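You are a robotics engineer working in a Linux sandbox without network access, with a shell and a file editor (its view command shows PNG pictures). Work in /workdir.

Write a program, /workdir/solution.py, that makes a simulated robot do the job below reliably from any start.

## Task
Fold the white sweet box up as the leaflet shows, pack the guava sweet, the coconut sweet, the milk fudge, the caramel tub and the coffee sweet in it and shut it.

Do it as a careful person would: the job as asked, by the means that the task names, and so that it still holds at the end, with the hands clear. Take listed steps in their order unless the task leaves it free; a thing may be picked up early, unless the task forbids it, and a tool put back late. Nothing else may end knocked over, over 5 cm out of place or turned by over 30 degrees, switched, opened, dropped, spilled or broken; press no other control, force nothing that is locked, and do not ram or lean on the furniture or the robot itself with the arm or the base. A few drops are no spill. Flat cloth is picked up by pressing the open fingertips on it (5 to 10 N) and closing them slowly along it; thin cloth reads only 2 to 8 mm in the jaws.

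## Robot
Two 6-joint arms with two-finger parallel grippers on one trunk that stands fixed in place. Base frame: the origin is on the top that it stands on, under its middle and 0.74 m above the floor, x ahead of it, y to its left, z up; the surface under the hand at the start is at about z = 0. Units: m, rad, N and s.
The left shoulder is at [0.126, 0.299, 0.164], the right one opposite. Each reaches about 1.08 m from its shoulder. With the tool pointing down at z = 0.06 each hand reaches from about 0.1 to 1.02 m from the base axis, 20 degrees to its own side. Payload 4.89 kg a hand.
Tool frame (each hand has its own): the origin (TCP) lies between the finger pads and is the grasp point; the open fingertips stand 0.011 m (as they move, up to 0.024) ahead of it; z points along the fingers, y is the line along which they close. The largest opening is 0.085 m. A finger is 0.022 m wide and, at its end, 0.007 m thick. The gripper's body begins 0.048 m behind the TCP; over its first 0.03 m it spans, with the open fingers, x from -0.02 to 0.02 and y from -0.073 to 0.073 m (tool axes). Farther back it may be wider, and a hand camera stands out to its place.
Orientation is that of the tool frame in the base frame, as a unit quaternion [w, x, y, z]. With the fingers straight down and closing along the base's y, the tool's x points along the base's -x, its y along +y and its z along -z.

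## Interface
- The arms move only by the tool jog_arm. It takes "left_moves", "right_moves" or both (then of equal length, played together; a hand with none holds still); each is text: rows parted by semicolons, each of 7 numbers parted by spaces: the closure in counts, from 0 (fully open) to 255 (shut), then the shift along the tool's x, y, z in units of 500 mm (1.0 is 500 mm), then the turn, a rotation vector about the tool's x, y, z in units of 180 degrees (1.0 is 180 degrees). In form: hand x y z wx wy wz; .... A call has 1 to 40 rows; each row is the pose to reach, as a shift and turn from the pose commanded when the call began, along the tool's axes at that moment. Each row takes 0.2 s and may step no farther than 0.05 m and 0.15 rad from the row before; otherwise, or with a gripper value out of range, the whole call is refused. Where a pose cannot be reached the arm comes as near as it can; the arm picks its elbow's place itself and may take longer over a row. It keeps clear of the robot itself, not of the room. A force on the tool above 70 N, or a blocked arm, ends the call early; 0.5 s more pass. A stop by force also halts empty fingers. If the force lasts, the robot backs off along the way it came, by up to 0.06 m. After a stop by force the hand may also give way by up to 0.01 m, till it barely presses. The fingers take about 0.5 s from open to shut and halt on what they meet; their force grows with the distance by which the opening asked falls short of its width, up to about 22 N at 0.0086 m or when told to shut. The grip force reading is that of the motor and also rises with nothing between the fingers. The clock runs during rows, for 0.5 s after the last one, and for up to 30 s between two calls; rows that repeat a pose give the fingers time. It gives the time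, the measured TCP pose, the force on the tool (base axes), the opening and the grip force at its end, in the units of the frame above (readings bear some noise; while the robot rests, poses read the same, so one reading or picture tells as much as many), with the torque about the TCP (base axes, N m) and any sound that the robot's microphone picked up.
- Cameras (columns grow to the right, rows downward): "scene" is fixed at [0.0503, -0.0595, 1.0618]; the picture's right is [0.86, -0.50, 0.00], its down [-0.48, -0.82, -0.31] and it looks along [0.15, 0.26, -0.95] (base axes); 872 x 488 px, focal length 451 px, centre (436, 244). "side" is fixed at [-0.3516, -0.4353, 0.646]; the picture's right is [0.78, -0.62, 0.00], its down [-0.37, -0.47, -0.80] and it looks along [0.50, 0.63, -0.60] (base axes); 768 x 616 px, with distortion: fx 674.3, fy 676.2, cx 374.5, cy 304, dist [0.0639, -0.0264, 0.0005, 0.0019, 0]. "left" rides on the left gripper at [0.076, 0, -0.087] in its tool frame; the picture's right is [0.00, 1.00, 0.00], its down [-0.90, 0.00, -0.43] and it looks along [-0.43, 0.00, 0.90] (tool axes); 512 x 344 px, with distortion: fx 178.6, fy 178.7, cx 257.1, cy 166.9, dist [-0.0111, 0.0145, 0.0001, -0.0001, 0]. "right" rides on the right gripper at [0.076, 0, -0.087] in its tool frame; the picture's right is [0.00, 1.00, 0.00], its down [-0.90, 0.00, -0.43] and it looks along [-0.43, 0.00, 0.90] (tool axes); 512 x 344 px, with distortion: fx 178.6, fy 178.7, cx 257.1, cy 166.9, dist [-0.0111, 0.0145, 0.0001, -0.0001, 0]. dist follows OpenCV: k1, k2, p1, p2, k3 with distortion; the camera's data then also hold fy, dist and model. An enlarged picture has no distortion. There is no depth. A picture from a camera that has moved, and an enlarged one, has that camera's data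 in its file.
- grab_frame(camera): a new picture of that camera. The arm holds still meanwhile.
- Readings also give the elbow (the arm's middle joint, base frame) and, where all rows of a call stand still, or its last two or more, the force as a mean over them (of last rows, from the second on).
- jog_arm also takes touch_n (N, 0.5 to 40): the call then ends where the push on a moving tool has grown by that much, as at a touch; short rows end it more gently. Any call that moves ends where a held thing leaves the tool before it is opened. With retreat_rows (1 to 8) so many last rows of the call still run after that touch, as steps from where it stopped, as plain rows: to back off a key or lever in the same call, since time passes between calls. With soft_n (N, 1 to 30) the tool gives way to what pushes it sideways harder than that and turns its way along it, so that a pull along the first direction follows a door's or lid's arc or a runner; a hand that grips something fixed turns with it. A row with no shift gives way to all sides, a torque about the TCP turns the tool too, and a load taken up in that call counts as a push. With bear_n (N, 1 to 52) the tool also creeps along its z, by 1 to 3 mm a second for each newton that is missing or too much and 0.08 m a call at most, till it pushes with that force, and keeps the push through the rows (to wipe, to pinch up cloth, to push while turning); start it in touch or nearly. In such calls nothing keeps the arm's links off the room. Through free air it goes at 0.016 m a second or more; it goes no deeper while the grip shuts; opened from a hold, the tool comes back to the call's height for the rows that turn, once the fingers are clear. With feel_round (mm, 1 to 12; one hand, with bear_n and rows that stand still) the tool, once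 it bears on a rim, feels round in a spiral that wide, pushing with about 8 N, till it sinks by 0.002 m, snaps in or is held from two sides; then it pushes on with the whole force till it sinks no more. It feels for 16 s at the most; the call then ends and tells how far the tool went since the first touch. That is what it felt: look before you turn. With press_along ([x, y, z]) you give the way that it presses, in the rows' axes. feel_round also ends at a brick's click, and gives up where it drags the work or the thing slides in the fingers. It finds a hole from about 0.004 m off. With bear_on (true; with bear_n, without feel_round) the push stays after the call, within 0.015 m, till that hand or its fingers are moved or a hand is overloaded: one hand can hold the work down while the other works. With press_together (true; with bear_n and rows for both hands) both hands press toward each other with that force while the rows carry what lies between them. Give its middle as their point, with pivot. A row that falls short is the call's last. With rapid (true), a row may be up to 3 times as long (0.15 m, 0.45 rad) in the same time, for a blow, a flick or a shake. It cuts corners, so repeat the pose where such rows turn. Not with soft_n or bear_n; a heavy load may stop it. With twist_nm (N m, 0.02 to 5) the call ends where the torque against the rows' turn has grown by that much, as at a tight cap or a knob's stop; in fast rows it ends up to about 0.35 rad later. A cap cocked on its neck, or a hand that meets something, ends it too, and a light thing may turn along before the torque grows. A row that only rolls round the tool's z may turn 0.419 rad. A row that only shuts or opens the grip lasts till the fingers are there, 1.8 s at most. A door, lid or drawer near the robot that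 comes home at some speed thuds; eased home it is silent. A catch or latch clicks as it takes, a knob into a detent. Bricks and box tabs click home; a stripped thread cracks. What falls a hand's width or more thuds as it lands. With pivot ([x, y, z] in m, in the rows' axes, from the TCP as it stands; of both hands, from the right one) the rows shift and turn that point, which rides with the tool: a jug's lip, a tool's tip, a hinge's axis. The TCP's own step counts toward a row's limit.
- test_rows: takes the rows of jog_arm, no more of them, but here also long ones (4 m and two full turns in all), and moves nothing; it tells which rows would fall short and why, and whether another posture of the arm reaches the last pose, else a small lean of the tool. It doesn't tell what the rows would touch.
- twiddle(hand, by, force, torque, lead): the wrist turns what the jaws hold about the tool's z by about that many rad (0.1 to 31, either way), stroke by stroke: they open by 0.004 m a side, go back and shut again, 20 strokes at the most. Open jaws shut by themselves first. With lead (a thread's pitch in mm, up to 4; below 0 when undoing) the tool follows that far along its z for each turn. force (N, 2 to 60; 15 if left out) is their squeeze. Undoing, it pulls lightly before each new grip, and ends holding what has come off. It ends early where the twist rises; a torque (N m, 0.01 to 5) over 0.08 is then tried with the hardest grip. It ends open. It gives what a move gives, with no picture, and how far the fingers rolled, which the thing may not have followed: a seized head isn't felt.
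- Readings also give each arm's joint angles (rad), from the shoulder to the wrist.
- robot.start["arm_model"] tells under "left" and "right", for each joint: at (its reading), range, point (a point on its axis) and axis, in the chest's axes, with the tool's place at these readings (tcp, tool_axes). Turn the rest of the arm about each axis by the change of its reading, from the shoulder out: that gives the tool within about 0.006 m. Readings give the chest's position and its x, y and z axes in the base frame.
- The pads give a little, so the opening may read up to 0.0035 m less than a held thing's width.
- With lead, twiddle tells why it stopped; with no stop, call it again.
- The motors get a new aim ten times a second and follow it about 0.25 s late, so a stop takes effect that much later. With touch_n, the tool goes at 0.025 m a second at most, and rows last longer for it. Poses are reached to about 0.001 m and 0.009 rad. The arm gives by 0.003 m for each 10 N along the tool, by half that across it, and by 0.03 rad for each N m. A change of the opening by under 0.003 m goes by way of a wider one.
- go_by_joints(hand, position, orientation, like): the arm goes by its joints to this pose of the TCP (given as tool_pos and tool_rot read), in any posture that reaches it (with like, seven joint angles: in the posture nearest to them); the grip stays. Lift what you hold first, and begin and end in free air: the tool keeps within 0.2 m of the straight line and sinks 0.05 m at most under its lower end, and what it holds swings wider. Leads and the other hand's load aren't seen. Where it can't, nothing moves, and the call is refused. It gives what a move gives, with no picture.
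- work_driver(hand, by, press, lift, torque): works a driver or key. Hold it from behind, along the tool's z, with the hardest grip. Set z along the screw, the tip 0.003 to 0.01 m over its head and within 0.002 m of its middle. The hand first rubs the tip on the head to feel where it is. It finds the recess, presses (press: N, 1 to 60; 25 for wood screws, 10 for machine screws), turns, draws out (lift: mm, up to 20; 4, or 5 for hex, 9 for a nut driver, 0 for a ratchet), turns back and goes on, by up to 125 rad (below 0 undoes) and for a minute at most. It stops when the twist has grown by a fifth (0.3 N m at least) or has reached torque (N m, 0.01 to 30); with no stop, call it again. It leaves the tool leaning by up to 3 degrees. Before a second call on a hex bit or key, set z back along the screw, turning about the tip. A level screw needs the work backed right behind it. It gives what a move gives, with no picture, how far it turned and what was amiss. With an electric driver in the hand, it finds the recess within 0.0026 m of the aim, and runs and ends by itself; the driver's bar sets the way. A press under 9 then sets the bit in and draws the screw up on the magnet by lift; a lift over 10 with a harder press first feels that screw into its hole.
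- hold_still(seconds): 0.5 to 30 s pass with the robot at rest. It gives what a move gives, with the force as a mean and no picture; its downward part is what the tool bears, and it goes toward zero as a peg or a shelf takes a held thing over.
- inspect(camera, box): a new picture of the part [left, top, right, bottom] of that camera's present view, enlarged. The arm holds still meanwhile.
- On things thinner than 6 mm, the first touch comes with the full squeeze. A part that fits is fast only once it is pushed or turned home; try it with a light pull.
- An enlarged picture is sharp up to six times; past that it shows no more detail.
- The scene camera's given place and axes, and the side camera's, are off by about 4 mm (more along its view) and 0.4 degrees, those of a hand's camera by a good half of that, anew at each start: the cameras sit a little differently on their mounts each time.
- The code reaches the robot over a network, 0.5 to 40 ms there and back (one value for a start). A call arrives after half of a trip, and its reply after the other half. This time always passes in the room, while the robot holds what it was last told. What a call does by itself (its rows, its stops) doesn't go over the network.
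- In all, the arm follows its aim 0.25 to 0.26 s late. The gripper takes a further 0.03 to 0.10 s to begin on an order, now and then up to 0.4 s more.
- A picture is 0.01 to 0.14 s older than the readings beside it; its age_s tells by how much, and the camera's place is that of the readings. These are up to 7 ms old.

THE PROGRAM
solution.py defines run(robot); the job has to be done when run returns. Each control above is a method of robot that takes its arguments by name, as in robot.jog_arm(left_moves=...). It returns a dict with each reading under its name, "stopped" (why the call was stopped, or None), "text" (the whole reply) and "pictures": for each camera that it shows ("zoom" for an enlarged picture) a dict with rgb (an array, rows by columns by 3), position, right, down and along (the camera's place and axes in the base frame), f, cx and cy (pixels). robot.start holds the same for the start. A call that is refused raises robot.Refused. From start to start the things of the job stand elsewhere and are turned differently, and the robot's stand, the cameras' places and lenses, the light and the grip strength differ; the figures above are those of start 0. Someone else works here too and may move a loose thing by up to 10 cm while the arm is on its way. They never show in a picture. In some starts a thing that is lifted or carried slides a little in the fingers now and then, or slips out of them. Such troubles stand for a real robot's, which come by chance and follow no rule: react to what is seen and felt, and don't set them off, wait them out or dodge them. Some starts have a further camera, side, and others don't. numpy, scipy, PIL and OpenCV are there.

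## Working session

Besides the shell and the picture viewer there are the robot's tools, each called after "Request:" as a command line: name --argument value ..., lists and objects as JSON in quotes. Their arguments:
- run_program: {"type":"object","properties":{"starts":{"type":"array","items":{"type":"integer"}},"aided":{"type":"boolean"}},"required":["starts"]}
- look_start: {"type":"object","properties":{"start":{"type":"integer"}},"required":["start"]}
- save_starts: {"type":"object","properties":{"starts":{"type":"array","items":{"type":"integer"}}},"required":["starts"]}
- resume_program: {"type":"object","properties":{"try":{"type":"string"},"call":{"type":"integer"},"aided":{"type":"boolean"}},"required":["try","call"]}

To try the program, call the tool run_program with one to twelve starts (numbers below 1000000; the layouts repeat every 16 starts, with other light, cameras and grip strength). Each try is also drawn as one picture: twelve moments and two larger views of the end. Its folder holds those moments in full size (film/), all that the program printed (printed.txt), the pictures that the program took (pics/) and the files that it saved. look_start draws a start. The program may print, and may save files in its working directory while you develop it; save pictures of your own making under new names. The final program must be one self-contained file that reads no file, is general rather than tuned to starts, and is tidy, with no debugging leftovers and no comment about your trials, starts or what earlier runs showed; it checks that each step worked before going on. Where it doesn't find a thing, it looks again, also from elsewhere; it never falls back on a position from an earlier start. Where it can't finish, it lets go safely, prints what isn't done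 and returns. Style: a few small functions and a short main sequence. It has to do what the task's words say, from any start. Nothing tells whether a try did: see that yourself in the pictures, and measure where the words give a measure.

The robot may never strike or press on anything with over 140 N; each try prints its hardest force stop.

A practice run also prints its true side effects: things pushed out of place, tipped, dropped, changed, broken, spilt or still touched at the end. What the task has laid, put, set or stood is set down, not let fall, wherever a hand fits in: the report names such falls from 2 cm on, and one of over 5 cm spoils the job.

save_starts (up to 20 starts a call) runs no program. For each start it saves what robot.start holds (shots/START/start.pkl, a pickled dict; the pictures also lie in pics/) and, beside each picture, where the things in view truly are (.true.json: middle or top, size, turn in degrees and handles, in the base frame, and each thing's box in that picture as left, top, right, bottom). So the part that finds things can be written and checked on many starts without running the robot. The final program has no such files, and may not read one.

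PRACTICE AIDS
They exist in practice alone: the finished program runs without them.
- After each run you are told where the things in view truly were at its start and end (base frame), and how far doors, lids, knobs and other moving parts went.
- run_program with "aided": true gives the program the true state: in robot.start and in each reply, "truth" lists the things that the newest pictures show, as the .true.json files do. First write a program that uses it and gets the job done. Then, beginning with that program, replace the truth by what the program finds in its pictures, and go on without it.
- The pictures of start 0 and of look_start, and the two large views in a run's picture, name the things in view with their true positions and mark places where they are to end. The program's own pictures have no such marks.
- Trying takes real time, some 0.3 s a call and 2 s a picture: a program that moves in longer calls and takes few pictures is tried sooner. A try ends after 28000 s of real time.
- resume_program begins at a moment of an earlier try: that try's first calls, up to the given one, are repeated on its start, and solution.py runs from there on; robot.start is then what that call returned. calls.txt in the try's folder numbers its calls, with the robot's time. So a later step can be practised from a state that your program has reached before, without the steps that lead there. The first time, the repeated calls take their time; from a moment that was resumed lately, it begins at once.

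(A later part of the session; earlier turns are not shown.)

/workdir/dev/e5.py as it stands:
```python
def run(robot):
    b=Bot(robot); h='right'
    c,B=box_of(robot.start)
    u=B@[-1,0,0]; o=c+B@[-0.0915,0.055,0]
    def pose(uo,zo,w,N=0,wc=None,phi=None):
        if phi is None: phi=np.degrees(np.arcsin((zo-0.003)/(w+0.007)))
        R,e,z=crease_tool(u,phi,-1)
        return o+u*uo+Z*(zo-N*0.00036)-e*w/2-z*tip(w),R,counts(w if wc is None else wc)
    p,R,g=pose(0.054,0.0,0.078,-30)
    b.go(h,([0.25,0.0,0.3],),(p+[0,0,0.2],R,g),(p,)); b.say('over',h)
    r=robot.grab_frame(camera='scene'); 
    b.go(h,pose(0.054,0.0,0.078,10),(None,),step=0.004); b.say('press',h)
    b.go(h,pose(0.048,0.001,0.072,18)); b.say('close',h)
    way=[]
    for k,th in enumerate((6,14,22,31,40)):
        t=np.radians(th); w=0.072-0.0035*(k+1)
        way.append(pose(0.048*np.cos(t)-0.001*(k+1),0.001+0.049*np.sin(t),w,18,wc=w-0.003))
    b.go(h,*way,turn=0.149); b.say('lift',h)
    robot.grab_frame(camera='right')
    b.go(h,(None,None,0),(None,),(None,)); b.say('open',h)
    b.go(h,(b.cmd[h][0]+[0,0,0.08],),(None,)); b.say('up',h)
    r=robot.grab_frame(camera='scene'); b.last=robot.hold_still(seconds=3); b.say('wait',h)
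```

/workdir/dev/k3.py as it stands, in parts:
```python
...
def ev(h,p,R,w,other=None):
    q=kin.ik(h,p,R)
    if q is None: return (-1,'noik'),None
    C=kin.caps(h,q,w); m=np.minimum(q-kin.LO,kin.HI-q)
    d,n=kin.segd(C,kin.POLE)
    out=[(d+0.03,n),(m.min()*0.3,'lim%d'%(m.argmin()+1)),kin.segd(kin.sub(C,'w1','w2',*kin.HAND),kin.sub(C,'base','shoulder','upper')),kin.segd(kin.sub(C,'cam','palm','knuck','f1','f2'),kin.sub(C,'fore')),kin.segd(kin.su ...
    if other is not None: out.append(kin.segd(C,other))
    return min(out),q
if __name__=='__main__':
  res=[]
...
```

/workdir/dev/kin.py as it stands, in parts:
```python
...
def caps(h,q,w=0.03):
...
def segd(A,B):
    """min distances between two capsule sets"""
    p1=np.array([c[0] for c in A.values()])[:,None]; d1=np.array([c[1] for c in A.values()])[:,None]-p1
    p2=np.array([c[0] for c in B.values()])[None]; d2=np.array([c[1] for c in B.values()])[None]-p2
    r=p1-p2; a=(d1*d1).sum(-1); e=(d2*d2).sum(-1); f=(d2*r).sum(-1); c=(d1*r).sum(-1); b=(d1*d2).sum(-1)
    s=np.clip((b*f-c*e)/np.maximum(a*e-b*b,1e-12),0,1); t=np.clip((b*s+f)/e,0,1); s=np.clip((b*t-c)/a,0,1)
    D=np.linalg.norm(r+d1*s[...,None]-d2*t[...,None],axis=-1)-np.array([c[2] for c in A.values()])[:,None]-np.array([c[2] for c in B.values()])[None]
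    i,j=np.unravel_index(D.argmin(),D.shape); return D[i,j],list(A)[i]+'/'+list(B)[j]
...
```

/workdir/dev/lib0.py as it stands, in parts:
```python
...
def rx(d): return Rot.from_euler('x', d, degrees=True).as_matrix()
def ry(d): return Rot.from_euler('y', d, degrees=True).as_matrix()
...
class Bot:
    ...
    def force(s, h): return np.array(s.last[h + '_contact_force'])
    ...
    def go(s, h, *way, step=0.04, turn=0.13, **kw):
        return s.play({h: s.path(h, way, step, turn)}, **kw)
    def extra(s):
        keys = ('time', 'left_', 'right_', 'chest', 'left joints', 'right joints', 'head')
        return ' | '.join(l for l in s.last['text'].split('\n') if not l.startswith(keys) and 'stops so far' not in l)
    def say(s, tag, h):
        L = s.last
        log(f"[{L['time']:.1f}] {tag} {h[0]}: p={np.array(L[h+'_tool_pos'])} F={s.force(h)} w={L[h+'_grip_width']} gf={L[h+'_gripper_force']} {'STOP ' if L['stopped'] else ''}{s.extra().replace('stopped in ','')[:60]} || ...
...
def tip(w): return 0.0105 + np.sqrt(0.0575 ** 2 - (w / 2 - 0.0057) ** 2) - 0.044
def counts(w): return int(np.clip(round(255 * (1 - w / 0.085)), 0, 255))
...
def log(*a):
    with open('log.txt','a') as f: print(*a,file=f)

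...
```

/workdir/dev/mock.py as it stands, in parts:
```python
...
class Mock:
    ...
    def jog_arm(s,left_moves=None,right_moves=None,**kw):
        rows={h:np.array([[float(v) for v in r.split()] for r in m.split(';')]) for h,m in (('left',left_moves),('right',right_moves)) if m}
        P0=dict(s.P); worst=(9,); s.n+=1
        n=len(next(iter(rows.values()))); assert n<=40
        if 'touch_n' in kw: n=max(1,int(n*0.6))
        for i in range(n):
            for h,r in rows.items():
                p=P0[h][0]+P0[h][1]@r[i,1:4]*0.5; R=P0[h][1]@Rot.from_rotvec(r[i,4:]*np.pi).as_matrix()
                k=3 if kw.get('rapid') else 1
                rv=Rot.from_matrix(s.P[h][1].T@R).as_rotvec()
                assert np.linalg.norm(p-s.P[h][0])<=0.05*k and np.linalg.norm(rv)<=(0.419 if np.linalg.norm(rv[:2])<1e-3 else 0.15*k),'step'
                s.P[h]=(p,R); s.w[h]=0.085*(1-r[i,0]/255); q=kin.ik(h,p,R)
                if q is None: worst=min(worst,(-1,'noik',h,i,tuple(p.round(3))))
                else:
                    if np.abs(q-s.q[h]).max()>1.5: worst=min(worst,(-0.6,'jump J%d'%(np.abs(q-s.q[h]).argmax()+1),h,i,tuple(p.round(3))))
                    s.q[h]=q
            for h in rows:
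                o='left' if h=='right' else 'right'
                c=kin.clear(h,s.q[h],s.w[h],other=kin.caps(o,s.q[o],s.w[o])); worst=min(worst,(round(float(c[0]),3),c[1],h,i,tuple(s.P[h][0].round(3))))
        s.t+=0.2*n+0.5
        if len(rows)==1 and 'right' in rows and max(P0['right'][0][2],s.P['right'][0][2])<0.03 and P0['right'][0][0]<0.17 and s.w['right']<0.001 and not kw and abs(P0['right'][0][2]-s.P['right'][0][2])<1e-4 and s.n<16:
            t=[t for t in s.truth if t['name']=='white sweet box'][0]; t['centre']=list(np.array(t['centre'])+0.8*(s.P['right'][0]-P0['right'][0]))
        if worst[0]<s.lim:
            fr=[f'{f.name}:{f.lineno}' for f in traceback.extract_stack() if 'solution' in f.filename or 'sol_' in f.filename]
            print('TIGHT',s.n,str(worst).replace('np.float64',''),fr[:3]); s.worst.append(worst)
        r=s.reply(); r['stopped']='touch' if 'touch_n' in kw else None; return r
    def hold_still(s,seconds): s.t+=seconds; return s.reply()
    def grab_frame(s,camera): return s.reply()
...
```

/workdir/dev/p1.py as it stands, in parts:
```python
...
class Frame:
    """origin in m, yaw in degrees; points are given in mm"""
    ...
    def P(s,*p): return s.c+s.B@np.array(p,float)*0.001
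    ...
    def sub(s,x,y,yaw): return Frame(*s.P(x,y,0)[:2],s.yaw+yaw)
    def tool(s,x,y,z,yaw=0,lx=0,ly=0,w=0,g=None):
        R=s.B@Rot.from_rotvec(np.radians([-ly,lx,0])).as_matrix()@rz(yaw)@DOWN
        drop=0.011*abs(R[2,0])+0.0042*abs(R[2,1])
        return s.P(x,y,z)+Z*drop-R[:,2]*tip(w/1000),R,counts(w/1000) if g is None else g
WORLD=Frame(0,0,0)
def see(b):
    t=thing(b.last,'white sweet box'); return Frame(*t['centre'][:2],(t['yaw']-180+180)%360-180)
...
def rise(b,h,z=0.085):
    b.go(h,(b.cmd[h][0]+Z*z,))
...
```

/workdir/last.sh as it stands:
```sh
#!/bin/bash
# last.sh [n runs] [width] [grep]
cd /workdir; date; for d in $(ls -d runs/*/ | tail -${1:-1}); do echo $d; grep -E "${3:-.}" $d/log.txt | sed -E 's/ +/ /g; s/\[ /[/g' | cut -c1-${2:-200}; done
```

```bash
cd /workdir && cat > dev/p2.py <<'E'

def grab_front(b,box,x=40,lean=20):
    T=lambda z,w,g=None:box.tool(x,81,z,180,lean,0,w,g)
    b.go('right',T(80,40),(None,),T(18,40),T(18,16),T(18,9,255),(None,),(None,)); b.say('front','right')
def drop_front(b,box,x=40,lean=20):
    T=lambda z,w,g=None:box.tool(x,81,z,180,lean,0,w,g)
    b.go('right',T(18,36),(None,),T(80,36)); b.say('let go','right')
def lid_frame(box,back,bend):
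    a=np.radians(back); return box.P(0,-84-49*np.cos(a),1.5+49*np.sin(a)),box.B@rx(-back-bend)
def jaws(at,z,y,w,g=None):
    return at-z*tip(w/1000),np.column_stack([np.cross(y,z),y,z]),counts(w/1000) if g is None else g
def on_flap(box,back,bend,fold,r,w,g=None):
    o,Q=lid_frame(box,back,bend); K=Q@rx(-fold)
    return jaws(o-0.158*Q[:,1]-K[:,1]*r/1000,K[:,1],K[:,2],w,g)
def on_wing(box,back,bend,sx,fold,along,w,g=None,r=30):
    o,Q=lid_frame(box,back,bend); K=Q@ry(-sx*fold)
    return jaws(o+Q@[sx*0.088,-along/1000,0]+K[:,0]*sx*r/1000,Q[:,1],-sx*K[:,2],w,g)
def raise_lid(b,box):
    h='left'; T=lambda *a:on_flap(box,*a)
    b.go(h,T(0,0,0,70,60),(None,),T(0,0,0,18,60),T(0,0,0,18,3,255),(None,),(None,)); b.say('flap',h)
    for seg in ((10,20,30,40,50),(60,70,80,90)):
        b.go(h,*[T(a,min(a/2,14),0,18,3,255) for a in seg],(None,),step=0.03); b.say(f'lid{seg[-1]}',h)
    b.r.hold_still(seconds=3)
    b.go(h,*[T(a,(a-40)/5+4,0,18,3,255) for a in (80,70,60,50,45)],(None,),step=0.03); b.say('back',h)
    b.go(h,T(45,5,0,18,85),(None,),T(45,5,0,70,85)); b.say('free',h)
def fold_wing(b,box,sx,top=145,dwell=5):
    h='left'; T=lambda *a:on_wing(box,45,5,sx,*a)
    b.go(h,T(0,215,85),(None,),T(0,120,85),T(0,120,3,255),(None,),(None,)); b.say('wing',h)
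    for seg in (range(10,61,10),range(70,101,10),(110,120),(130,),(138,top)):
        b.go(h,*[T(a,120,3,255) for a in seg],(None,),turn=0.18); b.say(f'roll{seg[-1]}',h)
    b.r.hold_still(seconds=dwell)
    b.go(h,*[T(a,120,3,255) for a in range(top-10,80,-10)],(None,),turn=0.18); b.say('back',h)
    b.go(h,T(85,120,24),(None,),T(85,215,24)); b.say('free',h)
def fold_flap(b,box):
    h='left'; T=lambda *a:on_flap(box,45,5,*a)
    b.go(h,T(0,70,85),(None,),T(0,20,85),T(0,20,3,255),(None,),(None,)); b.say('flap',h)
    b.go(h,*[T(a,20,3,255) for a in range(8,81,8)],(None,)); b.say('bent',h)
    b.r.hold_still(seconds=3)
    b.go(h,*[T(a,20,3,255) for a in range(72,39,-8)],T(40,20,40),(None,),T(40,75,40)); b.say('free',h)
    def V(tilt,w,back=55,a=40,out=0,g=None):
        o,Q=lid_frame(box,back,5); K=Q@rx(tilt)
        return jaws(o+Q@[0,(a-158)/1000,-0.0015]+K[:,2]*w/2000-K[:,1]*out/1000,K[:,1],K[:,2],w,g)
    b.go(h,V(0,85,45,out=100),V(57,85,45,out=60),V(57,85,45,out=25),V(57,85),(None,)); b.say('behind',h)
    for tilt,w in ((57,73),(45,66),(33,57),(20,45),(6,33),(0,18),(0,8)):
        b.go(h,V(tilt,w),(None,),(None,)); b.say(f'v{w}',h)
    b.r.hold_still(seconds=2)
    b.go(h,V(0,30),V(5,60),(None,),V(5,70,50,out=70)); b.say('free',h)
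E
cat > dev/e18.py <<'E'

def run(robot):
    b=Bot(robot); box=see(b); h='right'
    T=lambda z:box.tool(0,79,z,180)
    b.go(h,T(80),(None,),T(58),T(55))
    for z in (53,51,49,47,45): 
        b.go(h,T(z),(None,),(None,)); b.say('rim',h); log('   ',b.extra())
        if b.force(h)[2]>25: break
    b.go(h,T(80)); b.say('up',h)
    box=see(b); grab_front(b,box)
    rise(b,'left',0.09); b.go('left',WORLD.tool(-200,215,150,-90,-45),WORLD.tool(-330,205,100,-90,-70))
    raise_lid(b,box); fold_wing(b,box,-1); fold_wing(b,box,1,145,10); fold_flap(b,box)
    robot.grab_frame(camera='left'); robot.grab_frame(camera='side')
E
cat dev/lib0.py dev/p1.py dev/p2.py dev/e18.py > solution.py; cd dev; python3 mock.py 030_start12:end
```

```text
TIGHT 11 (-0.032, 'palm/table', 'left', 2, ((-0.353), (0.204), (0.009))) ['run:322', 'raise_lid:283', 'go:61']
TIGHT 12 (0.001, 'palm/table', 'left', 0, ((-0.304), (0.204), (0.03))) ['run:322', 'raise_lid:285', 'go:61']
TIGHT 26 (0.033, 'cam/w1', 'left', 2, ((-0.162), (0.116), (0.174))) ['run:322', 'fold_wing:293', 'go:61']
TIGHT 30 (0.034, 'cam/w1', 'left', 4, ((-0.162), (0.118), (0.174))) ['run:322', 'fold_wing:295', 'go:61']
TIGHT 31 (0.034, 'cam/w1', 'left', 0, ((-0.162), (0.113), (0.174))) ['run:322', 'fold_wing:296', 'go:61']
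start 030_start12:end time 101 calls 43
```

Request:
resume_program --try "030_start12" --call 82 --aided true

```text
start 12: the program crashed; ended at 217 s after 18 calls; force stops 0; side effects: sweet box front is still touched; sweet box inner is still touched; sweet box right dust is still touched; picture: runs/031_start12/film.png
truly, at the start (base frame, m): white sweet box middle [0.085, 0.176, 0.002], turned -179.0 degrees; guava sweet middle [0.299, 0.297, 0.018], turned -86.0 degrees; white sweet box inside top [0.085, 0.175, 0.003], turned -179.0 degrees; coconut sweet middle [0.299, 0.207, 0.018], turned -90.0 degrees; milk fudge middle [0.298, 0.117, 0.018], turned -96.0 degrees; caramel tub middle [0.298, 0.027, 0.018], turned -90.0 degrees; coffee sweet middle [0.298, -0.063, 0.018], turned -87.0 degrees; sweet box leaflet middle [0.513, 0.045, 0.133], turned -73.0 degrees; yellow face cloth middle [0.356, 0.613, 0.02], its own corners [[0.258, 0.627, 0.003], [0.335, 0.555, 0.003], [0.529, 0.632, 0.003], [0.325, 0.723, 0.005]], 34% lying open; sweets board middle [0.298, 0.117, 0.005], turned -90.0 degrees; white sweet box left front ear middle [0.2, 0.288, 0.002], turned to -0.0 degrees (shut 90.0, open 0.0); white sweet box left back ear middle [0.203, 0.07, 0.002], turned to 0.0 degrees (shut 90.0, open 0.0); white sweet box left lid wing middle [0.195, -0.037, 0.002], turned to 0.0 degrees (shut 90.0, open 0.0)
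truly, at the end (base frame, m): white sweet box middle [0.032, 0.195, 0.002], turned 92.0 degrees; guava sweet middle [0.299, 0.297, 0.018], turned -86.0 degrees; white sweet box inside top [0.031, 0.194, 0.003], turned 92.0 degrees; coconut sweet middle [0.299, 0.207, 0.018], turned -90.0 degrees; milk fudge middle [0.298, 0.117, 0.018], turned -96.0 degrees; caramel tub middle [0.298, 0.027, 0.018], turned -90.0 degrees; coffee sweet middle [0.298, -0.063, 0.018], turned -87.0 degrees; white sweet box left front ear middle [0.115, 0.135, 0.026], turned to 89.6 degrees (shut 90.0, open 0.0); white sweet box wall top middle [0.113, 0.197, 0.051], turned to 88.2 degrees (shut 90.0, open 0.0); white sweet box inner wall middle [0.11, 0.197, 0.027], turned to 92.3 degrees (shut 90.0, open 0.0); white sweet box front wall middle [0.117, 0.197, 0.027], turned to 89.5 degrees (shut 90.0, open 0.0); white sweet box right lid wing middle [-0.144, 0.294, 0.097], turned to 13.6 degrees (shut 90.0, open 0.0); white sweet box left side middle [0.035, 0.103, 0.026], turned to 90.2 degrees (shut 90.0, open 0.0); white sweet box right front ear middle [0.111, 0.259, 0.026], turned to 89.6 degrees (shut 90.0, open 0.0); white sweet box lid flap middle [-0.206, 0.187, 0.167], turned to 0.4 degrees (shut 90.0, open 0.0); white sweet box lid middle [-0.142, 0.189, 0.092], turned to 12.3 degrees (shut 90.0, open 0.0)
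truly, parts that move: white sweet box left front ear turns from 90 (shut) to 0 (open) degrees: -0 at the start, -0 to 90.2 on the way, 89.6 at the end; white sweet box left back ear turns from 90 (shut) to 0 (open) degrees: 0 at the start, 0 to 93.4 on the way, 93.4 at the end; white sweet box left lid wing turns from 90 (shut) to 0 (open) degrees: 0 at the start, 0 to 0 on the way, 0 at the end; white sweet box wall top turns from 90 (shut) to 0 (open) degrees: 97.5 at the start, 69.4 to 97.5 on the way, 88.2 at the end; white sweet box inner wall turns from 90 (shut) to 0 (open) degrees: 26.2 at the start, 26.2 to 110.6 on the way, 92.3 at the end; white sweet box front wall turns from 90 (shut) to 0 (open) degrees: 88 at the start, 88 to 90.4 on the way, 89.5 at the end; white sweet box back wall turns from 90 (shut) to 0 (open) degrees: 0.3 at the start, -0.8 to 0.4 on the way, -0.8 at the end; white sweet box right back ear turns from 90 (shut) to 0 (open) degrees: 91.6 at the start, 91.6 to 91.6 on the way, 91.6 at the end
Traceback (most recent call last):
  File "solution.py", line 322, in run
    raise_lid(b,box); fold_wing(b,box,-1); fold_wing(b,box,1,145,10); fold_flap(b,box)
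                      ~~~~~~~~~^^^^^^^^^^
  File "solution.py", line 293, in fold_wing
    b.go(h,*[T(a,120,3,255) for a in seg],(None,),turn=0.18); b.say(f'roll{seg[-1]}',h)
    ~~~~^^^^^^^^^^^^^^^^^^^^^^^^^^^^^^^^^^^^^^^^^^^^^^^^^^^^
  File "solution.py", line 61, in go
    return s.play({h: s.path(h, way, step, turn)}, **kw)
           ~~~~~~^^^^^^^^^^^^^^^^^^^^^^^^^^^^^^^^^^^^^^^
  File "solution.py", line 49, in play
    s.last = s.r.jog_arm(**{h + '_moves': s.rows(h, p[i:i + 40]) for h, p in paths.items()}, **kw)
             ~~~~~~~~~~~^^^^^^^^^^^^^^^^^^^^^^^^^^^^^^^^^^^^^^^^^^^^^^^^^^^^^^^^^^^^^^^^^^^^^^^^^^
Refused: row 1 steps farther than a row can; nothing moved
```

```bash
cd /workdir && ./last.sh 1 250 | sed -E 's/(rbe|lbe|rfe|lfe|rs|ls|fw)=(89|90|91|92|93);? ?//g'
```

```text
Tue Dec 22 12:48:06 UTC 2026
runs/031_start12/
restored /workdir/runs/030_start12/states.txt
[187.3] rim r: p=[0.1088 0.2033 0.0766] F=[0.1 0. 2.3] w=0.0 gf=29.5 heard: click, click || BOX [30, 204, 1] 90 t0; wt=81; iw=98; 
 heard: click, click
[188.4] rim r: p=[0.1089 0.2031 0.0763] F=[-0.8 -1.6 8.1] w=0.0 gf=28.8 || BOX [30, 204, 1] 90 t0; wt=81; iw=98; 
 
[189.6] rim r: p=[0.1089 0.2031 0.0762] F=[-0.8 -3.6 11.4] w=0.0 gf=28.5 || BOX [30, 204, 1] 90 t0; wt=81; iw=98; 
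 
[190.7] rim r: p=[0.1089 0.2031 0.0761] F=[0. -3.5 14.1] w=0.0 gf=28.7 || BOX [31, 204, 1] 90 t0; wt=82; iw=98; 
 
[191.9] rim r: p=[0.1087 0.2037 0.0755] F=[-0.2 -6.7 18.2] w=0.0 gf=29.2 || BOX [31, 204, 1] 90 t0; wt=88; iw=91; 
 
[192.6] up r: p=[0.1094 0.2054 0.1028] F=[0.7 0.1 -0.2] w=0.0 gf=30.3 || BOX [31, 204, 1] 90 t0; wt=88; iw=91; 
[195.7] front r: p=[0.1116 0.1564 0.0446] F=[0.5 0.7 0.4] w=0.0099 gf=39.0 || BOX [31, 204, 2] 90 t0; wt=88; iw=92; 
[201.5] flap l: p=[-0.3018 0.2061 0.0028] F=[-0.3 -0.3 -0.7] w=0.0028 gf=33.8 || BOX [31, 204, 2] 90 t0; wt=88; iw=92; 
[204.7] lid50 l: p=[-0.1717 0.2053 0.2201] F=[-0.2 1.5 -0.8] w=0.0028 gf=33.8 || BOX [31, 204, 4] 90 t1; lf=-2; wt=88; iw=92; l=23
[206.9] lid90 l: p=[-0.0136 0.1942 0.2501] F=[5.5 -10.6 -3.8] w=0.0029 gf=34.5 STOP the left upper arm leant on something, up to 65 N | hardest || BOX [33, 192, 3] 92 t1; lf=-2; wt=88; iw=92; l=9; rlw=68
[213.0] back l: p=[-0.217 0.2025 0.1894] F=[0.3 -2.2 -0.8] w=0.0029 gf=33.6 the left upper arm leant on something, up to 17 N | hardest || BOX [33, 198, 3] 90 t1; wt=88; iw=92; l=7; rlw=35
[214.4] free l: p=[-0.2421 0.2022 0.2191] F=[0. 0.3 0.7] w=0.0852 gf=0.1 hardest press of base, trunk or arm so far: 45 N || BOX [33, 197, 2] 91 t0; wt=88; iw=92; 
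[216.9] wing l: p=[-0.1814 0.322 0.1476] F=[-1.7 2.7 1.9] w=0.0034 gf=34.4 hardest press of base, trunk or arm so far: 45 N || BOX [32, 195, 2] 92 t0; wt=88; iw=92; rlw=14; l=12
```

```bash
cd /workdir/dev && cat > k4.py <<'E'
from k3 import *
exec(open('p2.py').read())
def lidcaps(box,back,bend,w=(0,0)):
    o,Q=lid_frame(box,back,bend); C={}
    for sx,a in zip((1,-1),w):
        e=lambda r,al:o+Q@np.array([sx*(88+r*np.cos(np.radians(a))),-al,r*np.sin(np.radians(a))])/1000
        C[f'wing{sx}']=(e(40.5,51),e(40.5,135),0.0015); C[f'wr{sx}']=(e(0,7),e(40.5,51),0.0015); C[f'h{sx}']=(e(0,0),e(0,158),0.0015); C[f'f{sx}']=(e(0,158),o+Q@[sx*0.071,-0.199,0],0.0015)
    return C
def arm(h,q,w=0.003): return kin.sub(kin.caps(h,q,w),'base','shoulder','upper','elbow','fore','w1','w2')
if __name__=='__main__':
  for bx,by in ((0.03,0.205),(0.03,0.19),(-0.02,0.19)):
    box=Frame(bx,by,-90); print(bx,by)
    pr,Rr,_=box.tool(40,81,18,180,20,0,9); c,qr=ev('right',pr,Rr,0.009); O=kin.caps('right',qr,0.009); O.pop('base'); print(' R',c)
    for b,l,f in ((50,14,0),(70,14,-19),(90,14,-39),(90,14,-29),(45,5,80),(35,5,80),(25,5,90)):
        p,R,g=on_flap(box,b,l,f,18,3); c,q=ev('left',p,R,0.003,O); LC=lidcaps(box,b,l,(90,90) if f>0 else (0,0))
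        print('  ',(b,l,f),np.round(q[0],2),round(c[0],3),c[1],[(round(d,3),n) for d,n in (kin.segd(arm('left',q),LC),kin.segd(O,LC),kin.segd(kin.POLE,LC))])
E
python3 k4.py | sed 's/np.float64//g'; grep -n "192.6\|195.7" ../runs/031_start12/calls.txt
```

```text
0.03 0.205
 R ((0.06039911638432163), 'cam/bracket')
   (50, 14, 0) 2.24 0.083 cam/w1 [((0.119), 'base/wing-1'), ((0.144), 'palm/h1'), ((0.046), 'bracket/wing1')]
   (70, 14, -19) 2.06 0.079 cam/w1 [((0.08), 'shoulder/wing-1'), ((0.122), 'palm/h1'), ((0.044), 'bracket/wing1')]
   (90, 14, -39) 1.83 0.072 cam/w1 [((0.042), 'shoulder/wing-1'), ((0.083), 'palm/h1'), ((0.044), 'bracket/wing1')]
   (90, 14, -29) 1.64 0.072 cam/w1 [((0.029), 'shoulder/wing-1'), ((0.083), 'palm/h1'), ((0.044), 'bracket/wing1')]
   (45, 5, 80) 1.24 0.044 cam/shoulder [((0.023), 'shoulder/wing-1'), ((0.136), 'palm/wing1'), ((0.084), 'bracket/wr1')]
   (35, 5, 80) 1.57 0.079 cam/w1 [((0.076), 'shoulder/wing-1'), ((0.153), 'palm/wr1'), ((0.085), 'bracket/wr1')]
   (25, 5, 90) 1.66 0.077 lim3 [((0.1), 'shoulder/wing-1'), ((0.163), 'palm/h1'), ((0.089), 'bracket/wr1')]
0.03 0.19
 R ((0.05334403792524402), 'cam/bracket')
   (50, 14, 0) 2.21 0.083 cam/w1 [((0.127), 'base/wing-1'), ((0.144), 'palm/h1'), ((0.032), 'bracket/wing1')]
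   (70, 14, -19) 2.04 0.078 cam/w1 [((0.092), 'shoulder/wing-1'), ((0.122), 'palm/h1'), ((0.029), 'bracket/wing1')]
   (90, 14, -39) 1.82 0.071 cam/w1 [((0.056), 'shoulder/wing-1'), ((0.083), 'palm/h1'), ((0.029), 'bracket/wing1')]
   (90, 14, -29) 1.64 0.072 cam/w1 [((0.043), 'shoulder/wing-1'), ((0.083), 'palm/h1'), ((0.029), 'bracket/wing1')]
   (45, 5, 80) 1.26 0.057 cam/shoulder [((0.039), 'shoulder/wing-1'), ((0.136), 'palm/wing1'), ((0.069), 'bracket/wr1')]
   (35, 5, 80) 1.57 0.079 cam/w1 [((0.09), 'shoulder/wing-1'), ((0.153), 'palm/wr1'), ((0.071), 'bracket/wr1')]
   (25, 5, 90) 1.65 0.08 cam/w1 [((0.112), 'shoulder/wing-1'), ((0.163), 'palm/h1'), ((0.075), 'bracket/wr1')]
-0.02 0.19
 R ((0.01690938104654208), 'cam/bracket')
   (50, 14, 0) 2.31 0.085 cam/w1 [((0.171), 'base/wr-1'), ((0.144), 'palm/h1'), ((0.062), 'bracket/wing1')]
   (70, 14, -19) 2.17 0.081 cam/w1 [((0.128), 'shoulder/wing-1'), ((0.122), 'palm/h1'), ((0.041), 'bracket/wing1')]
   (90, 14, -39) 1.98 0.076 cam/w1 [((0.083), 'shoulder/wing-1'), ((0.083), 'palm/h1'), ((0.03), 'bracket/wing1')]
   (90, 14, -29) 1.83 0.076 cam/w1 [((0.069), 'shoulder/wing-1'), ((0.083), 'palm/h1'), ((0.03), 'bracket/wing1')]
   (45, 5, 80) 1.5 0.08 cam/w1 [((0.086), 'shoulder/wing-1'), ((0.136), 'palm/wing1'), ((0.083), 'bracket/wr1')]
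   (35, 5, 80) 1.77 0.081 cam/w1 [((0.134), 'shoulder/wing-1'), ((0.153), 'palm/wr1'), ((0.091), 'bracket/wr1')]
   (25, 5, 90) 1.84 0.082 cam/w1 [((0.153), 'shoulder/wing-1'), ((0.163), 'palm/h1'), ((0.099), 'bracket/wr1')]
89:89 192.6 s jog_arm
90:90 195.7 s jog_arm
```

```bash
cd /workdir && python3 - <<'E'
s=open('dev/p2.py').read()
s=s.replace("T(a,min(a/2,14),0,18,3,255) for a in seg","T(a,min(a/2,14),min(0,51-a),18,3,255) for a in seg")
s=s.replace("T(a,(a-40)/5+4,0,18,3,255) for a in","T(a,(a-40)/5+4,min(0,51-a),18,3,255) for a in")
s=s.replace("turn=0.18","turn=0.14")
s=s.replace("b.go(h,*[T(a,20,3,255) for a in range(8,81,8)],(None,)); b.say('bent',h)","b.go(h,*[on_flap(box,45-a/8,5,a,20,3,255) for a in range(8,81,8)],(None,)); b.say('bent',h)")
s=s.replace("*[T(a,20,3,255) for a in range(72,39,-8)]","*[on_flap(box,55-a/4,5,a,20,3,255) for a in range(72,39,-8)]")
open('dev/p2.py','w').write(s)
E
cat > dev/e18.py <<'E'

def run(robot):
    b=Bot(robot); box=see(b); grab_front(b,box)
    rise(b,'left',0.09); b.go('left',WORLD.tool(-200,215,150,-90,-45),WORLD.tool(-330,205,100,-90,-70))
    box=Frame(0.03,0.195,-90); b.go('right',box.tool(40,81,18,180,20,0,9,255),(None,),step=0.01); b.say('carried','right')
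    raise_lid(b,box); fold_wing(b,box,-1); fold_wing(b,box,1,145,10); fold_flap(b,box)
    robot.grab_frame(camera='left'); robot.grab_frame(camera='side')
E
cat dev/lib0.py dev/p1.py dev/p2.py dev/e18.py > solution.py; cd dev; python3 mock.py 031_start12:192.6
```

```text
TIGHT 5 (-0.032, 'palm/table', 'left', 2, ((-0.353), (0.194), (0.009))) ['run:316', 'raise_lid:283', 'go:61']
TIGHT 6 (0.001, 'palm/table', 'left', 0, ((-0.303), (0.194), (0.029))) ['run:316', 'raise_lid:285', 'go:61']
TIGHT 20 (0.033, 'cam/w1', 'left', 4, ((-0.162), (0.104), (0.174))) ['run:316', 'fold_wing:293', 'go:61']
TIGHT 24 (0.033, 'cam/w1', 'left', 9, ((-0.162), (0.109), (0.174))) ['run:316', 'fold_wing:295', 'go:61']
TIGHT 25 (0.033, 'cam/w1', 'left', 0, ((-0.162), (0.104), (0.174))) ['run:316', 'fold_wing:296', 'go:61']
start 031_start12:192.6 time 99 calls 37
```

Request:
resume_program --try "031_start12" --call 89 --aided true

```text
start 12: the program ran to its end; ended at 298 s after 44 calls; force stops 0; side effects: sweet box front is still touched; sweet box inner is still touched; picture: runs/032_start12/film.png
truly, at the start (base frame, m): white sweet box middle [0.085, 0.176, 0.002], turned -179.0 degrees; guava sweet middle [0.299, 0.297, 0.018], turned -86.0 degrees; white sweet box inside top [0.085, 0.175, 0.003], turned -179.0 degrees; coconut sweet middle [0.299, 0.207, 0.018], turned -90.0 degrees; milk fudge middle [0.298, 0.117, 0.018], turned -96.0 degrees; caramel tub middle [0.298, 0.027, 0.018], turned -90.0 degrees; coffee sweet middle [0.298, -0.063, 0.018], turned -87.0 degrees; sweet box leaflet middle [0.513, 0.045, 0.133], turned -73.0 degrees; yellow face cloth middle [0.356, 0.613, 0.02], its own corners [[0.258, 0.627, 0.003], [0.335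, 0.555, 0.003], [0.529, 0.632, 0.003], [0.325, 0.723, 0.005]], 34% lying open; sweets board middle [0.298, 0.117, 0.005], turned -90.0 degrees; white sweet box left front ear middle [0.2, 0.288, 0.002], turned to -0.0 degrees (shut 90.0, open 0.0); white sweet box left back ear middle [0.203, 0.07, 0.002], turned to 0.0 degrees (shut 90.0, open 0.0); white sweet box left lid wing middle [0.195, -0.037, 0.002], turned to 0.0 degrees (shut 90.0, open 0.0)
truly, at the end (base frame, m): white sweet box middle [0.031, 0.195, 0.002], turned 90.0 degrees; guava sweet middle [0.299, 0.297, 0.018], turned -86.0 degrees; white sweet box inside top [0.029, 0.195, 0.003], turned 90.0 degrees; coconut sweet middle [0.299, 0.207, 0.018], turned -90.0 degrees; milk fudge middle [0.298, 0.117, 0.018], turned -96.0 degrees; caramel tub middle [0.298, 0.027, 0.018], turned -90.0 degrees; coffee sweet middle [0.298, -0.063, 0.018], turned -87.0 degrees; white sweet box left front ear middle [0.112, 0.133, 0.027], turned to 89.6 degrees (shut 90.0, open 0.0); white sweet box wall top middle [0.112, 0.195, 0.052], turned to 87.9 degrees (shut 90.0, open 0.0); white sweet box inner wall middle [0.109, 0.195, 0.028], turned to 92.7 degrees (shut 90.0, open 0.0); white sweet box front wall middle [0.115, 0.195, 0.027], turned to 89.6 degrees (shut 90.0, open 0.0); white sweet box lid flap middle [-0.223, 0.195, 0.144], turned to -46.7 degrees (shut 90.0, open 0.0); white sweet box left side middle [0.031, 0.103, 0.027], turned to 90.1 degrees (shut 90.0, open 0.0); white sweet box right front ear middle [0.112, 0.257, 0.027], turned to 89.6 degrees (shut 90.0, open 0.0); white sweet box lid middle [-0.147, 0.195, 0.088], turned to 7.2 degrees (shut 90.0, open 0.0); white sweet box right lid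 wing middle [-0.136, 0.284, 0.104], turned to 83.6 degrees (shut 90.0, open 0.0)
truly, parts that move: white sweet box left front ear turns from 90 (shut) to 0 (open) degrees: -0 at the start, -0 to 89.6 on the way, 89.6 at the end; white sweet box left back ear turns from 90 (shut) to 0 (open) degrees: 0 at the start, 0 to 93.1 on the way, 93 at the end; white sweet box left lid wing turns from 90 (shut) to 0 (open) degrees: 0 at the start, 0 to 143.5 on the way, 84.9 at the end; white sweet box back wall turns from 90 (shut) to 0 (open) degrees: 0.3 at the start, -0.5 to 0.4 on the way, -0.5 at the end; white sweet box right back ear turns from 90 (shut) to 0 (open) degrees: 91.6 at the start, 91.6 to 91.6 on the way, 91.6 at the end; white sweet box wall top turns from 90 (shut) to 0 (open) degrees: 79.1 at the start, 79.1 to 87.9 on the way, 87.9 at the end; white sweet box right side turns from 90 (shut) to 0 (open) degrees: 90.2 at the start, 90.2 to 90.2 on the way, 90.2 at the end; white sweet box front wall turns from 90 (shut) to 0 (open) degrees: 89.5 at the start, 89.4 to 89.9 on the way, 89.6 at the end
```

```bash
cd /workdir && ./last.sh 1 250 | sed -E 's/(rbe|lbe|rfe|lfe|rs|ls|fw|wt|iw)=(88|89|90|91|92|93);? ?//g'
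```

```text
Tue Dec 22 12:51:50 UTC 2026
runs/032_start12/
restored /workdir/runs/031_start12/states.txt
[195.6] front r: p=[0.1116 0.157 0.0447] F=[-1.5 0. 0.6] w=0.0096 gf=39.0 || BOX [31, 204, 2] 90 t0; 
[200.1] carried r: p=[0.1105 0.1479 0.0456] F=[0.8 -0.2 0.3] w=0.0096 gf=38.6 || BOX [30, 195, 2] 90 t0; 
[202.4] flap l: p=[-0.3032 0.194 0.0025] F=[-0.1 1.1 -0.8] w=0.0027 gf=34.2 || BOX [30, 195, 2] 90 t0; llw=1
[205.6] lid50 l: p=[-0.1723 0.1978 0.2194] F=[-0.6 -2. 0.9] w=0.0033 gf=33.5 || BOX [30, 196, 2] 89 t0; l=16; llw=1
[207.9] lid90 l: p=[-0.0351 0.1945 0.2424] F=[-1.1 -0.6 3.2] w=0.0029 gf=33.5 || BOX [30, 196, 2] 90 t0; lf=-38; l=13; llw=1
[214.0] back l: p=[-0.2186 0.1963 0.1885] F=[-0.6 -0.6 -1.3] w=0.0029 gf=33.5 || BOX [30, 196, 2] 90 t0; l=4; llw=1
[215.4] free l: p=[-0.2426 0.1976 0.2171] F=[0.1 0.4 0.6] w=0.0854 gf=0.1 || BOX [30, 195, 2] 90 t0; lf=-9; l=2; 
[217.9] wing l: p=[-0.1825 0.3134 0.147 ] F=[0.2 0.4 -0.1] w=0.0029 gf=33.9 || BOX [30, 195, 2] 90 t0; lf=-9; l=3
[221.1] roll60 l: p=[-0.1622 0.2983 0.1636] F=[-0.4 0.5 1.7] w=0.0033 gf=33.8 || BOX [30, 195, 2] 90 t0; rlw=59; lf=-9; l=5
[223.4] roll100 l: p=[-0.1595 0.2777 0.1663] F=[-0.4 1.3 0.7] w=0.0033 gf=33.4 || BOX [30, 195, 2] 90 t0; rlw=100; lf=-9; l=5; 
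[225.0] roll120 l: p=[-0.1615 0.2686 0.1637] F=[-1.6 0.2 1.5] w=0.0033 gf=32.9 || BOX [30, 195, 2] 90 t0; rlw=119; lf=-18; l=6; 
[226.1] roll130 l: p=[-0.1642 0.265 0.1623] F=[-2.2 1.8 2.2] w=0.0033 gf=34.1 || BOX [31, 196, 2] 89 t0; rlw=128; lf=-31; l=5; 
[227.3] roll145 l: p=[-0.1694 0.2593 0.1582] F=[-1.8 1.5 2. ] w=0.0033 gf=33.7 || BOX [31, 196, 2] 89 t0; rlw=143; lf=-58; l=3; 
[236.0] back l: p=[-0.1588 0.2868 0.1661] F=[-2.8 1.6 3.1] w=0.0029 gf=33.5 || BOX [31, 195, 2] 90 t0; rlw=84; lf=-32; l=4
[238.2] free l: p=[-0.218 0.2847 0.2378] F=[-0.4 0.3 -0.8] w=0.0239 gf=0.2 || BOX [30, 195, 2] 90 t0; lf=-32; rlw=84; 
[242.7] wing l: p=[-0.183 0.0761 0.145 ] F=[0.5 0.6 0.2] w=0.0026 gf=33.9 || BOX [30, 195, 2] 90 t0; lf=-32; l=4
[245.8] roll60 l: p=[-0.1616 0.0921 0.1628] F=[0.8 0.6 1.7] w=0.0033 gf=33.7 || BOX [30, 195, 2] 90 t0; llw=60; lf=-32; l=6
[248.2] roll100 l: p=[-0.1588 0.1117 0.1652] F=[1. 1. 0.7] w=0.0033 gf=33.8 || BOX [29, 194, 2] 90 t0; llw=99; lf=-32; l=7; 
[249.8] roll120 l: p=[-0.1616 0.1224 0.1633] F=[0.5 0.1 0.5] w=0.0033 gf=33.8 || BOX [29, 194, 2] 90 t0; llw=119; lf=-32; l=6; 
[250.9] roll130 l: p=[-0.1648 0.1268 0.161 ] F=[1.6 0.7 0.4] w=0.0033 gf=33.8 || BOX [29, 194, 2] 90 t0; llw=129; lf=-33; l=6; 
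[252.1] roll145 l: p=[-0.1679 0.1315 0.1585] F=[-0.7 -0.5 1. ] w=0.0033 gf=33.6 || BOX [30, 194, 2] 91 t0; llw=143; lf=-62; l=3; 
[265.7] back l: p=[-0.1589 0.1046 0.1656] F=[-0.1 -0.5 0.7] w=0.0031 gf=33.9 || BOX [30, 195, 2] 90 t0; llw=85; lf=-35; l=5
[267.5] free l: p=[-0.2187 0.1039 0.2372] F=[0.6 0.5 0.6] w=0.024 gf=0.2 || BOX [30, 195, 2] 90 t0; lf=-35; llw=85; 
[271.8] flap l: p=[-0.218 0.1956 0.1878] F=[0.4 -0.4 0. ] w=0.0001 gf=30.9 || BOX [30, 195, 2] 90 t0; lf=-35; l=2; rlw=84
[274.6] bent l: p=[-0.1936 0.1945 0.1693] F=[0.9 0.9 0.9] w=0.0001 gf=31.4 || BOX [30, 195, 2] 90 t0; lf=-35; l=2; llw=85
[280.5] free l: p=[-0.1907 0.1956 0.2557] F=[-0.3 -0.7 0.2] w=0.0403 gf=0.1 || BOX [30, 195, 2] 90 t0; lf=-35; 
[284.6] behind l: p=[-0.1516 0.197 0.1868] F=[-1. 0. 1.] w=0.0851 gf=0.1 || BOX [30, 195, 2] 90 t0; lf=-70; l=4; rlw=84
[285.8] v73 l: p=[-0.1563 0.1975 0.1812] F=[0.5 0.4 -0.4] w=0.073 gf=0.3 || BOX [30, 195, 2] 90 t0; lf=-67; l=4; rlw=84
[287.1] v66 l: p=[-0.1514 0.1958 0.1797] F=[-1.3 0.2 -0.1] w=0.0664 gf=0.0 || BOX [30, 195, 2] 90 t0; lf=-64; l=4; llw=85
[288.5] v57 l: p=[-0.1473 0.1954 0.1774] F=[-0.5 0. -1.1] w=0.0573 gf=0.3 || BOX [30, 195, 2] 90 t0; lf=-60; l=4; llw=85
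[289.8] v45 l: p=[-0.1449 0.1944 0.1744] F=[0.4 0.3 0.7] w=0.0453 gf=0.0 || BOX [30, 195, 2] 90 t0; lf=-58; l=4; llw=85; 
[291.2] v33 l: p=[-0.143 0.1949 0.1703] F=[0.1 0.6 0. ] w=0.033 gf=0.2 || BOX [30, 195, 2] 90 t0; lf=-57; l=5; llw=85; 
[293.1] v18 l: p=[-0.1503 0.1945 0.1721] F=[-1. 0.4 1.4] w=0.0188 gf=0.4 STOP row 3 (left hand): the held thing left the tool; the command || BOX [31, 195, 2] 90 t0; lf=-28; l=7; llw=85
[294.2] v8 l: p=[-0.1529 0.1939 0.1696] F=[-6.8 0.9 11.9] w=0.0094 gf=5.2 || BOX [32, 195, 2] 90 t0; lf=-18; l=21; llw=85
[298.3] free l: p=[-0.1824 0.1959 0.2255] F=[-0.1 0.1 -0.2] w=0.0704 gf=0.0 || BOX [31, 195, 2] 90 t0; lf=-47; l=7; rlw=84
```

```bash
cd /workdir && python3 - <<'E'
s=open('dev/p2.py').read()
s=s.replace("b.go(h,T(0,70,85),(None,),T(0,20,85),T(0,20,3,255),(None,),(None,)); b.say('flap',h)\n    b.go(h,*[on_flap(box,45-a/8,5,a,20,3,255) for a in range(8,81,8)]","b.go(h,T(0,75,85),T(-28,70,85),(None,),T(-28,20,85),T(-28,20,3,255),(None,),(None,)); b.say('flap',h)\n    b.go(h,*[on_flap(box,45-max(a,0)/8,5,a,20,3,255) for a in range(-24,81,8)]")
open('dev/p2.py','w').write(s)
E
cat > dev/e19.py <<'E'

def run(robot):
    b=Bot(robot); box=Frame(0.03,0.195,-90); fold_flap(b,box)
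    robot.grab_frame(camera='left'); robot.grab_frame(camera='side')
E
cat dev/lib0.py dev/p1.py dev/p2.py dev/e19.py > solution.py; cd dev; python3 mock.py 032_start12:267.5; grep " 267.5" ../runs/032_start12/calls.txt
```

```text
start 032_start12:267.5 time 31 calls 12
117 267.5 s jog_arm
```

Request:
resume_program --try "032_start12" --call 117 --aided true

```text
start 12: the program ran to its end; ended at 300 s after 16 calls; force stops 0; side effects: sweet box front is still touched; sweet box inner is still touched; picture: runs/033_start12/film.png
truly, at the start (base frame, m): white sweet box middle [0.085, 0.176, 0.002], turned -179.0 degrees; guava sweet middle [0.299, 0.297, 0.018], turned -86.0 degrees; white sweet box inside top [0.085, 0.175, 0.003], turned -179.0 degrees; coconut sweet middle [0.299, 0.207, 0.018], turned -90.0 degrees; milk fudge middle [0.298, 0.117, 0.018], turned -96.0 degrees; caramel tub middle [0.298, 0.027, 0.018], turned -90.0 degrees; coffee sweet middle [0.298, -0.063, 0.018], turned -87.0 degrees; sweet box leaflet middle [0.513, 0.045, 0.133], turned -73.0 degrees; yellow face cloth middle [0.356, 0.613, 0.02], its own corners [[0.258, 0.627, 0.003], [0.335, 0.555, 0.003], [0.529, 0.632, 0.003], [0.325, 0.723, 0.005]], 34% lying open; sweets board middle [0.298, 0.117, 0.005], turned -90.0 degrees; white sweet box left front ear middle [0.2, 0.288, 0.002], turned to -0.0 degrees (shut 90.0, open 0.0); white sweet box left back ear middle [0.203, 0.07, 0.002], turned to 0.0 degrees (shut 90.0, open 0.0); white sweet box left lid wing middle [0.195, -0.037, 0.002], turned to 0.0 degrees (shut 90.0, open 0.0)
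truly, at the end (base frame, m): white sweet box middle [0.029, 0.195, 0.002], turned 90.0 degrees; guava sweet middle [0.299, 0.297, 0.018], turned -86.0 degrees; white sweet box inside top [0.028, 0.195, 0.004], turned 90.0 degrees; coconut sweet middle [0.299, 0.207, 0.018], turned -90.0 degrees; milk fudge middle [0.298, 0.117, 0.018], turned -96.0 degrees; caramel tub middle [0.298, 0.027, 0.018], turned -90.0 degrees; coffee sweet middle [0.298, -0.063, 0.018], turned -87.0 degrees; white sweet box left front ear middle [0.11, 0.133, 0.027], turned to 89.6 degrees (shut 90.0, open 0.0); white sweet box wall top middle [0.11, 0.195, 0.052], turned to 87.9 degrees (shut 90.0, open 0.0); white sweet box inner wall middle [0.107, 0.195, 0.027], turned to 92.7 degrees (shut 90.0, open 0.0); white sweet box front wall middle [0.113, 0.195, 0.027], turned to 89.5 degrees (shut 90.0, open 0.0); white sweet box lid flap middle [-0.206, 0.194, 0.14], turned to 98.0 degrees (shut 90.0, open 0.0); white sweet box left side middle [0.029, 0.103, 0.026], turned to 90.1 degrees (shut 90.0, open 0.0); white sweet box right front ear middle [0.11, 0.257, 0.027], turned to 89.6 degrees (shut 90.0, open 0.0); white sweet box lid middle [-0.157, 0.194, 0.079], turned to -0.9 degrees (shut 90.0, open 0.0); white sweet box right lid wing middle [-0.149, 0.283, 0.096], turned to 83.5 degrees (shut 90.0, open 0.0)
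truly, parts that move: white sweet box left front ear turns from 90 (shut) to 0 (open) degrees: -0 at the start, -0 to 89.6 on the way, 89.6 at the end; white sweet box left back ear turns from 90 (shut) to 0 (open) degrees: 0 at the start, 0 to 93.1 on the way, 93 at the end; white sweet box left lid wing turns from 90 (shut) to 0 (open) degrees: 0 at the start, 0 to 143.4 on the way, 84.8 at the end; white sweet box back wall turns from 90 (shut) to 0 (open) degrees: 0.3 at the start, -0.5 to 0.4 on the way, -0.5 at the end; white sweet box wall top turns from 90 (shut) to 0 (open) degrees: 87.7 at the start, 87.7 to 87.9 on the way, 87.9 at the end; white sweet box right back ear turns from 90 (shut) to 0 (open) degrees: 91.6 at the start, 91.6 to 91.6 on the way, 91.6 at the end; white sweet box inner wall turns from 90 (shut) to 0 (open) degrees: 91.4 at the start, 91.4 to 92.7 on the way, 92.7 at the end; white sweet box front wall turns from 90 (shut) to 0 (open) degrees: 89.4 at the start, 89.4 to 90 on the way, 89.5 at the end
```

```bash
cd /workdir && sed -i 's#| cut -c1#| sed -E "s/(rbe|lbe|rfe|lfe|rs|ls|fw|wt|iw)=(88|89|90|91|92|93);? ?//g" | cut -c1#' last.sh; ./last.sh 1 250
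```

```text
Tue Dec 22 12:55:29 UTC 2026
runs/033_start12/
[272.3] flap l: p=[-0.2303 0.1981 0.174 ] F=[0.1 -0.5 1.4] w=0.0028 gf=33.4 || BOX [30, 195, 2] 90 t0; lf=-28; l=3; rlw=84
[276.4] bent l: p=[-0.1921 0.1964 0.171 ] F=[-2.1 0.2 2.1] w=0.0031 gf=34.1 || BOX [30, 194, 2] 90 t0; lf=80; l=4; rlw=84
[282.3] free l: p=[-0.1909 0.1963 0.2564] F=[-0.7 -0.1 -0.3] w=0.0402 gf=0.0 || BOX [30, 195, 2] 90 t0; lf=41; 
[286.5] behind l: p=[-0.1522 0.1977 0.188 ] F=[0.2 0. 1. ] w=0.0847 gf=0.3 || BOX [30, 195, 2] 90 t0; lf=41; l=4; rlw=84
[287.6] v73 l: p=[-0.1564 0.1981 0.1818] F=[-0.1 0.2 0.2] w=0.073 gf=0.5 || BOX [30, 195, 2] 90 t0; lf=41; l=4; rlw=84
[289.0] v66 l: p=[-0.1522 0.1968 0.1819] F=[-3.5 1.5 5.8] w=0.0643 gf=4.9 || BOX [31, 194, 2] 90 t0; lf=63; l=-3; rlw=84
[290.3] v57 l: p=[-0.1478 0.1966 0.1791] F=[-2.3 1.2 3.1] w=0.0578 gf=4.9 || BOX [31, 194, 2] 90 t0; lf=83; rlw=84; 
[291.7] v45 l: p=[-0.1455 0.1955 0.1755] F=[-2.4 1.1 -0.1] w=0.0468 gf=8.2 || BOX [30, 194, 2] 90 t0; lf=106; l=-5; rlw=84; 
[293.6] v33 l: p=[-0.144 0.1957 0.1719] F=[-1.8 0.7 -0.8] w=0.0358 gf=10.6 || BOX [30, 194, 2] 90 t0; lf=125; l=-8; rlw=84; llw=85
[294.7] v18 l: p=[-0.1474 0.1961 0.1685] F=[1.6 -0.1 -0.7] w=0.0176 gf=2.6 STOP row 3 (left hand): the held thing left the tool; the command || BOX [29, 195, 3] 90 t0; lf=159; l=1; rlw=84; llw=85
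[295.9] v8 l: p=[-0.1503 0.1949 0.1659] F=[1.4 0.1 0. ] w=0.0086 gf=4.5 || BOX [29, 195, 3] 90 t1; lf=172; l=2; rlw=84; llw=85
[300.0] free l: p=[-0.183 0.1962 0.2264] F=[0.3 -0.8 0.1] w=0.0703 gf=0.1 || BOX [29, 195, 2] 90 t0; lf=98; l=-1; rlw=84
```

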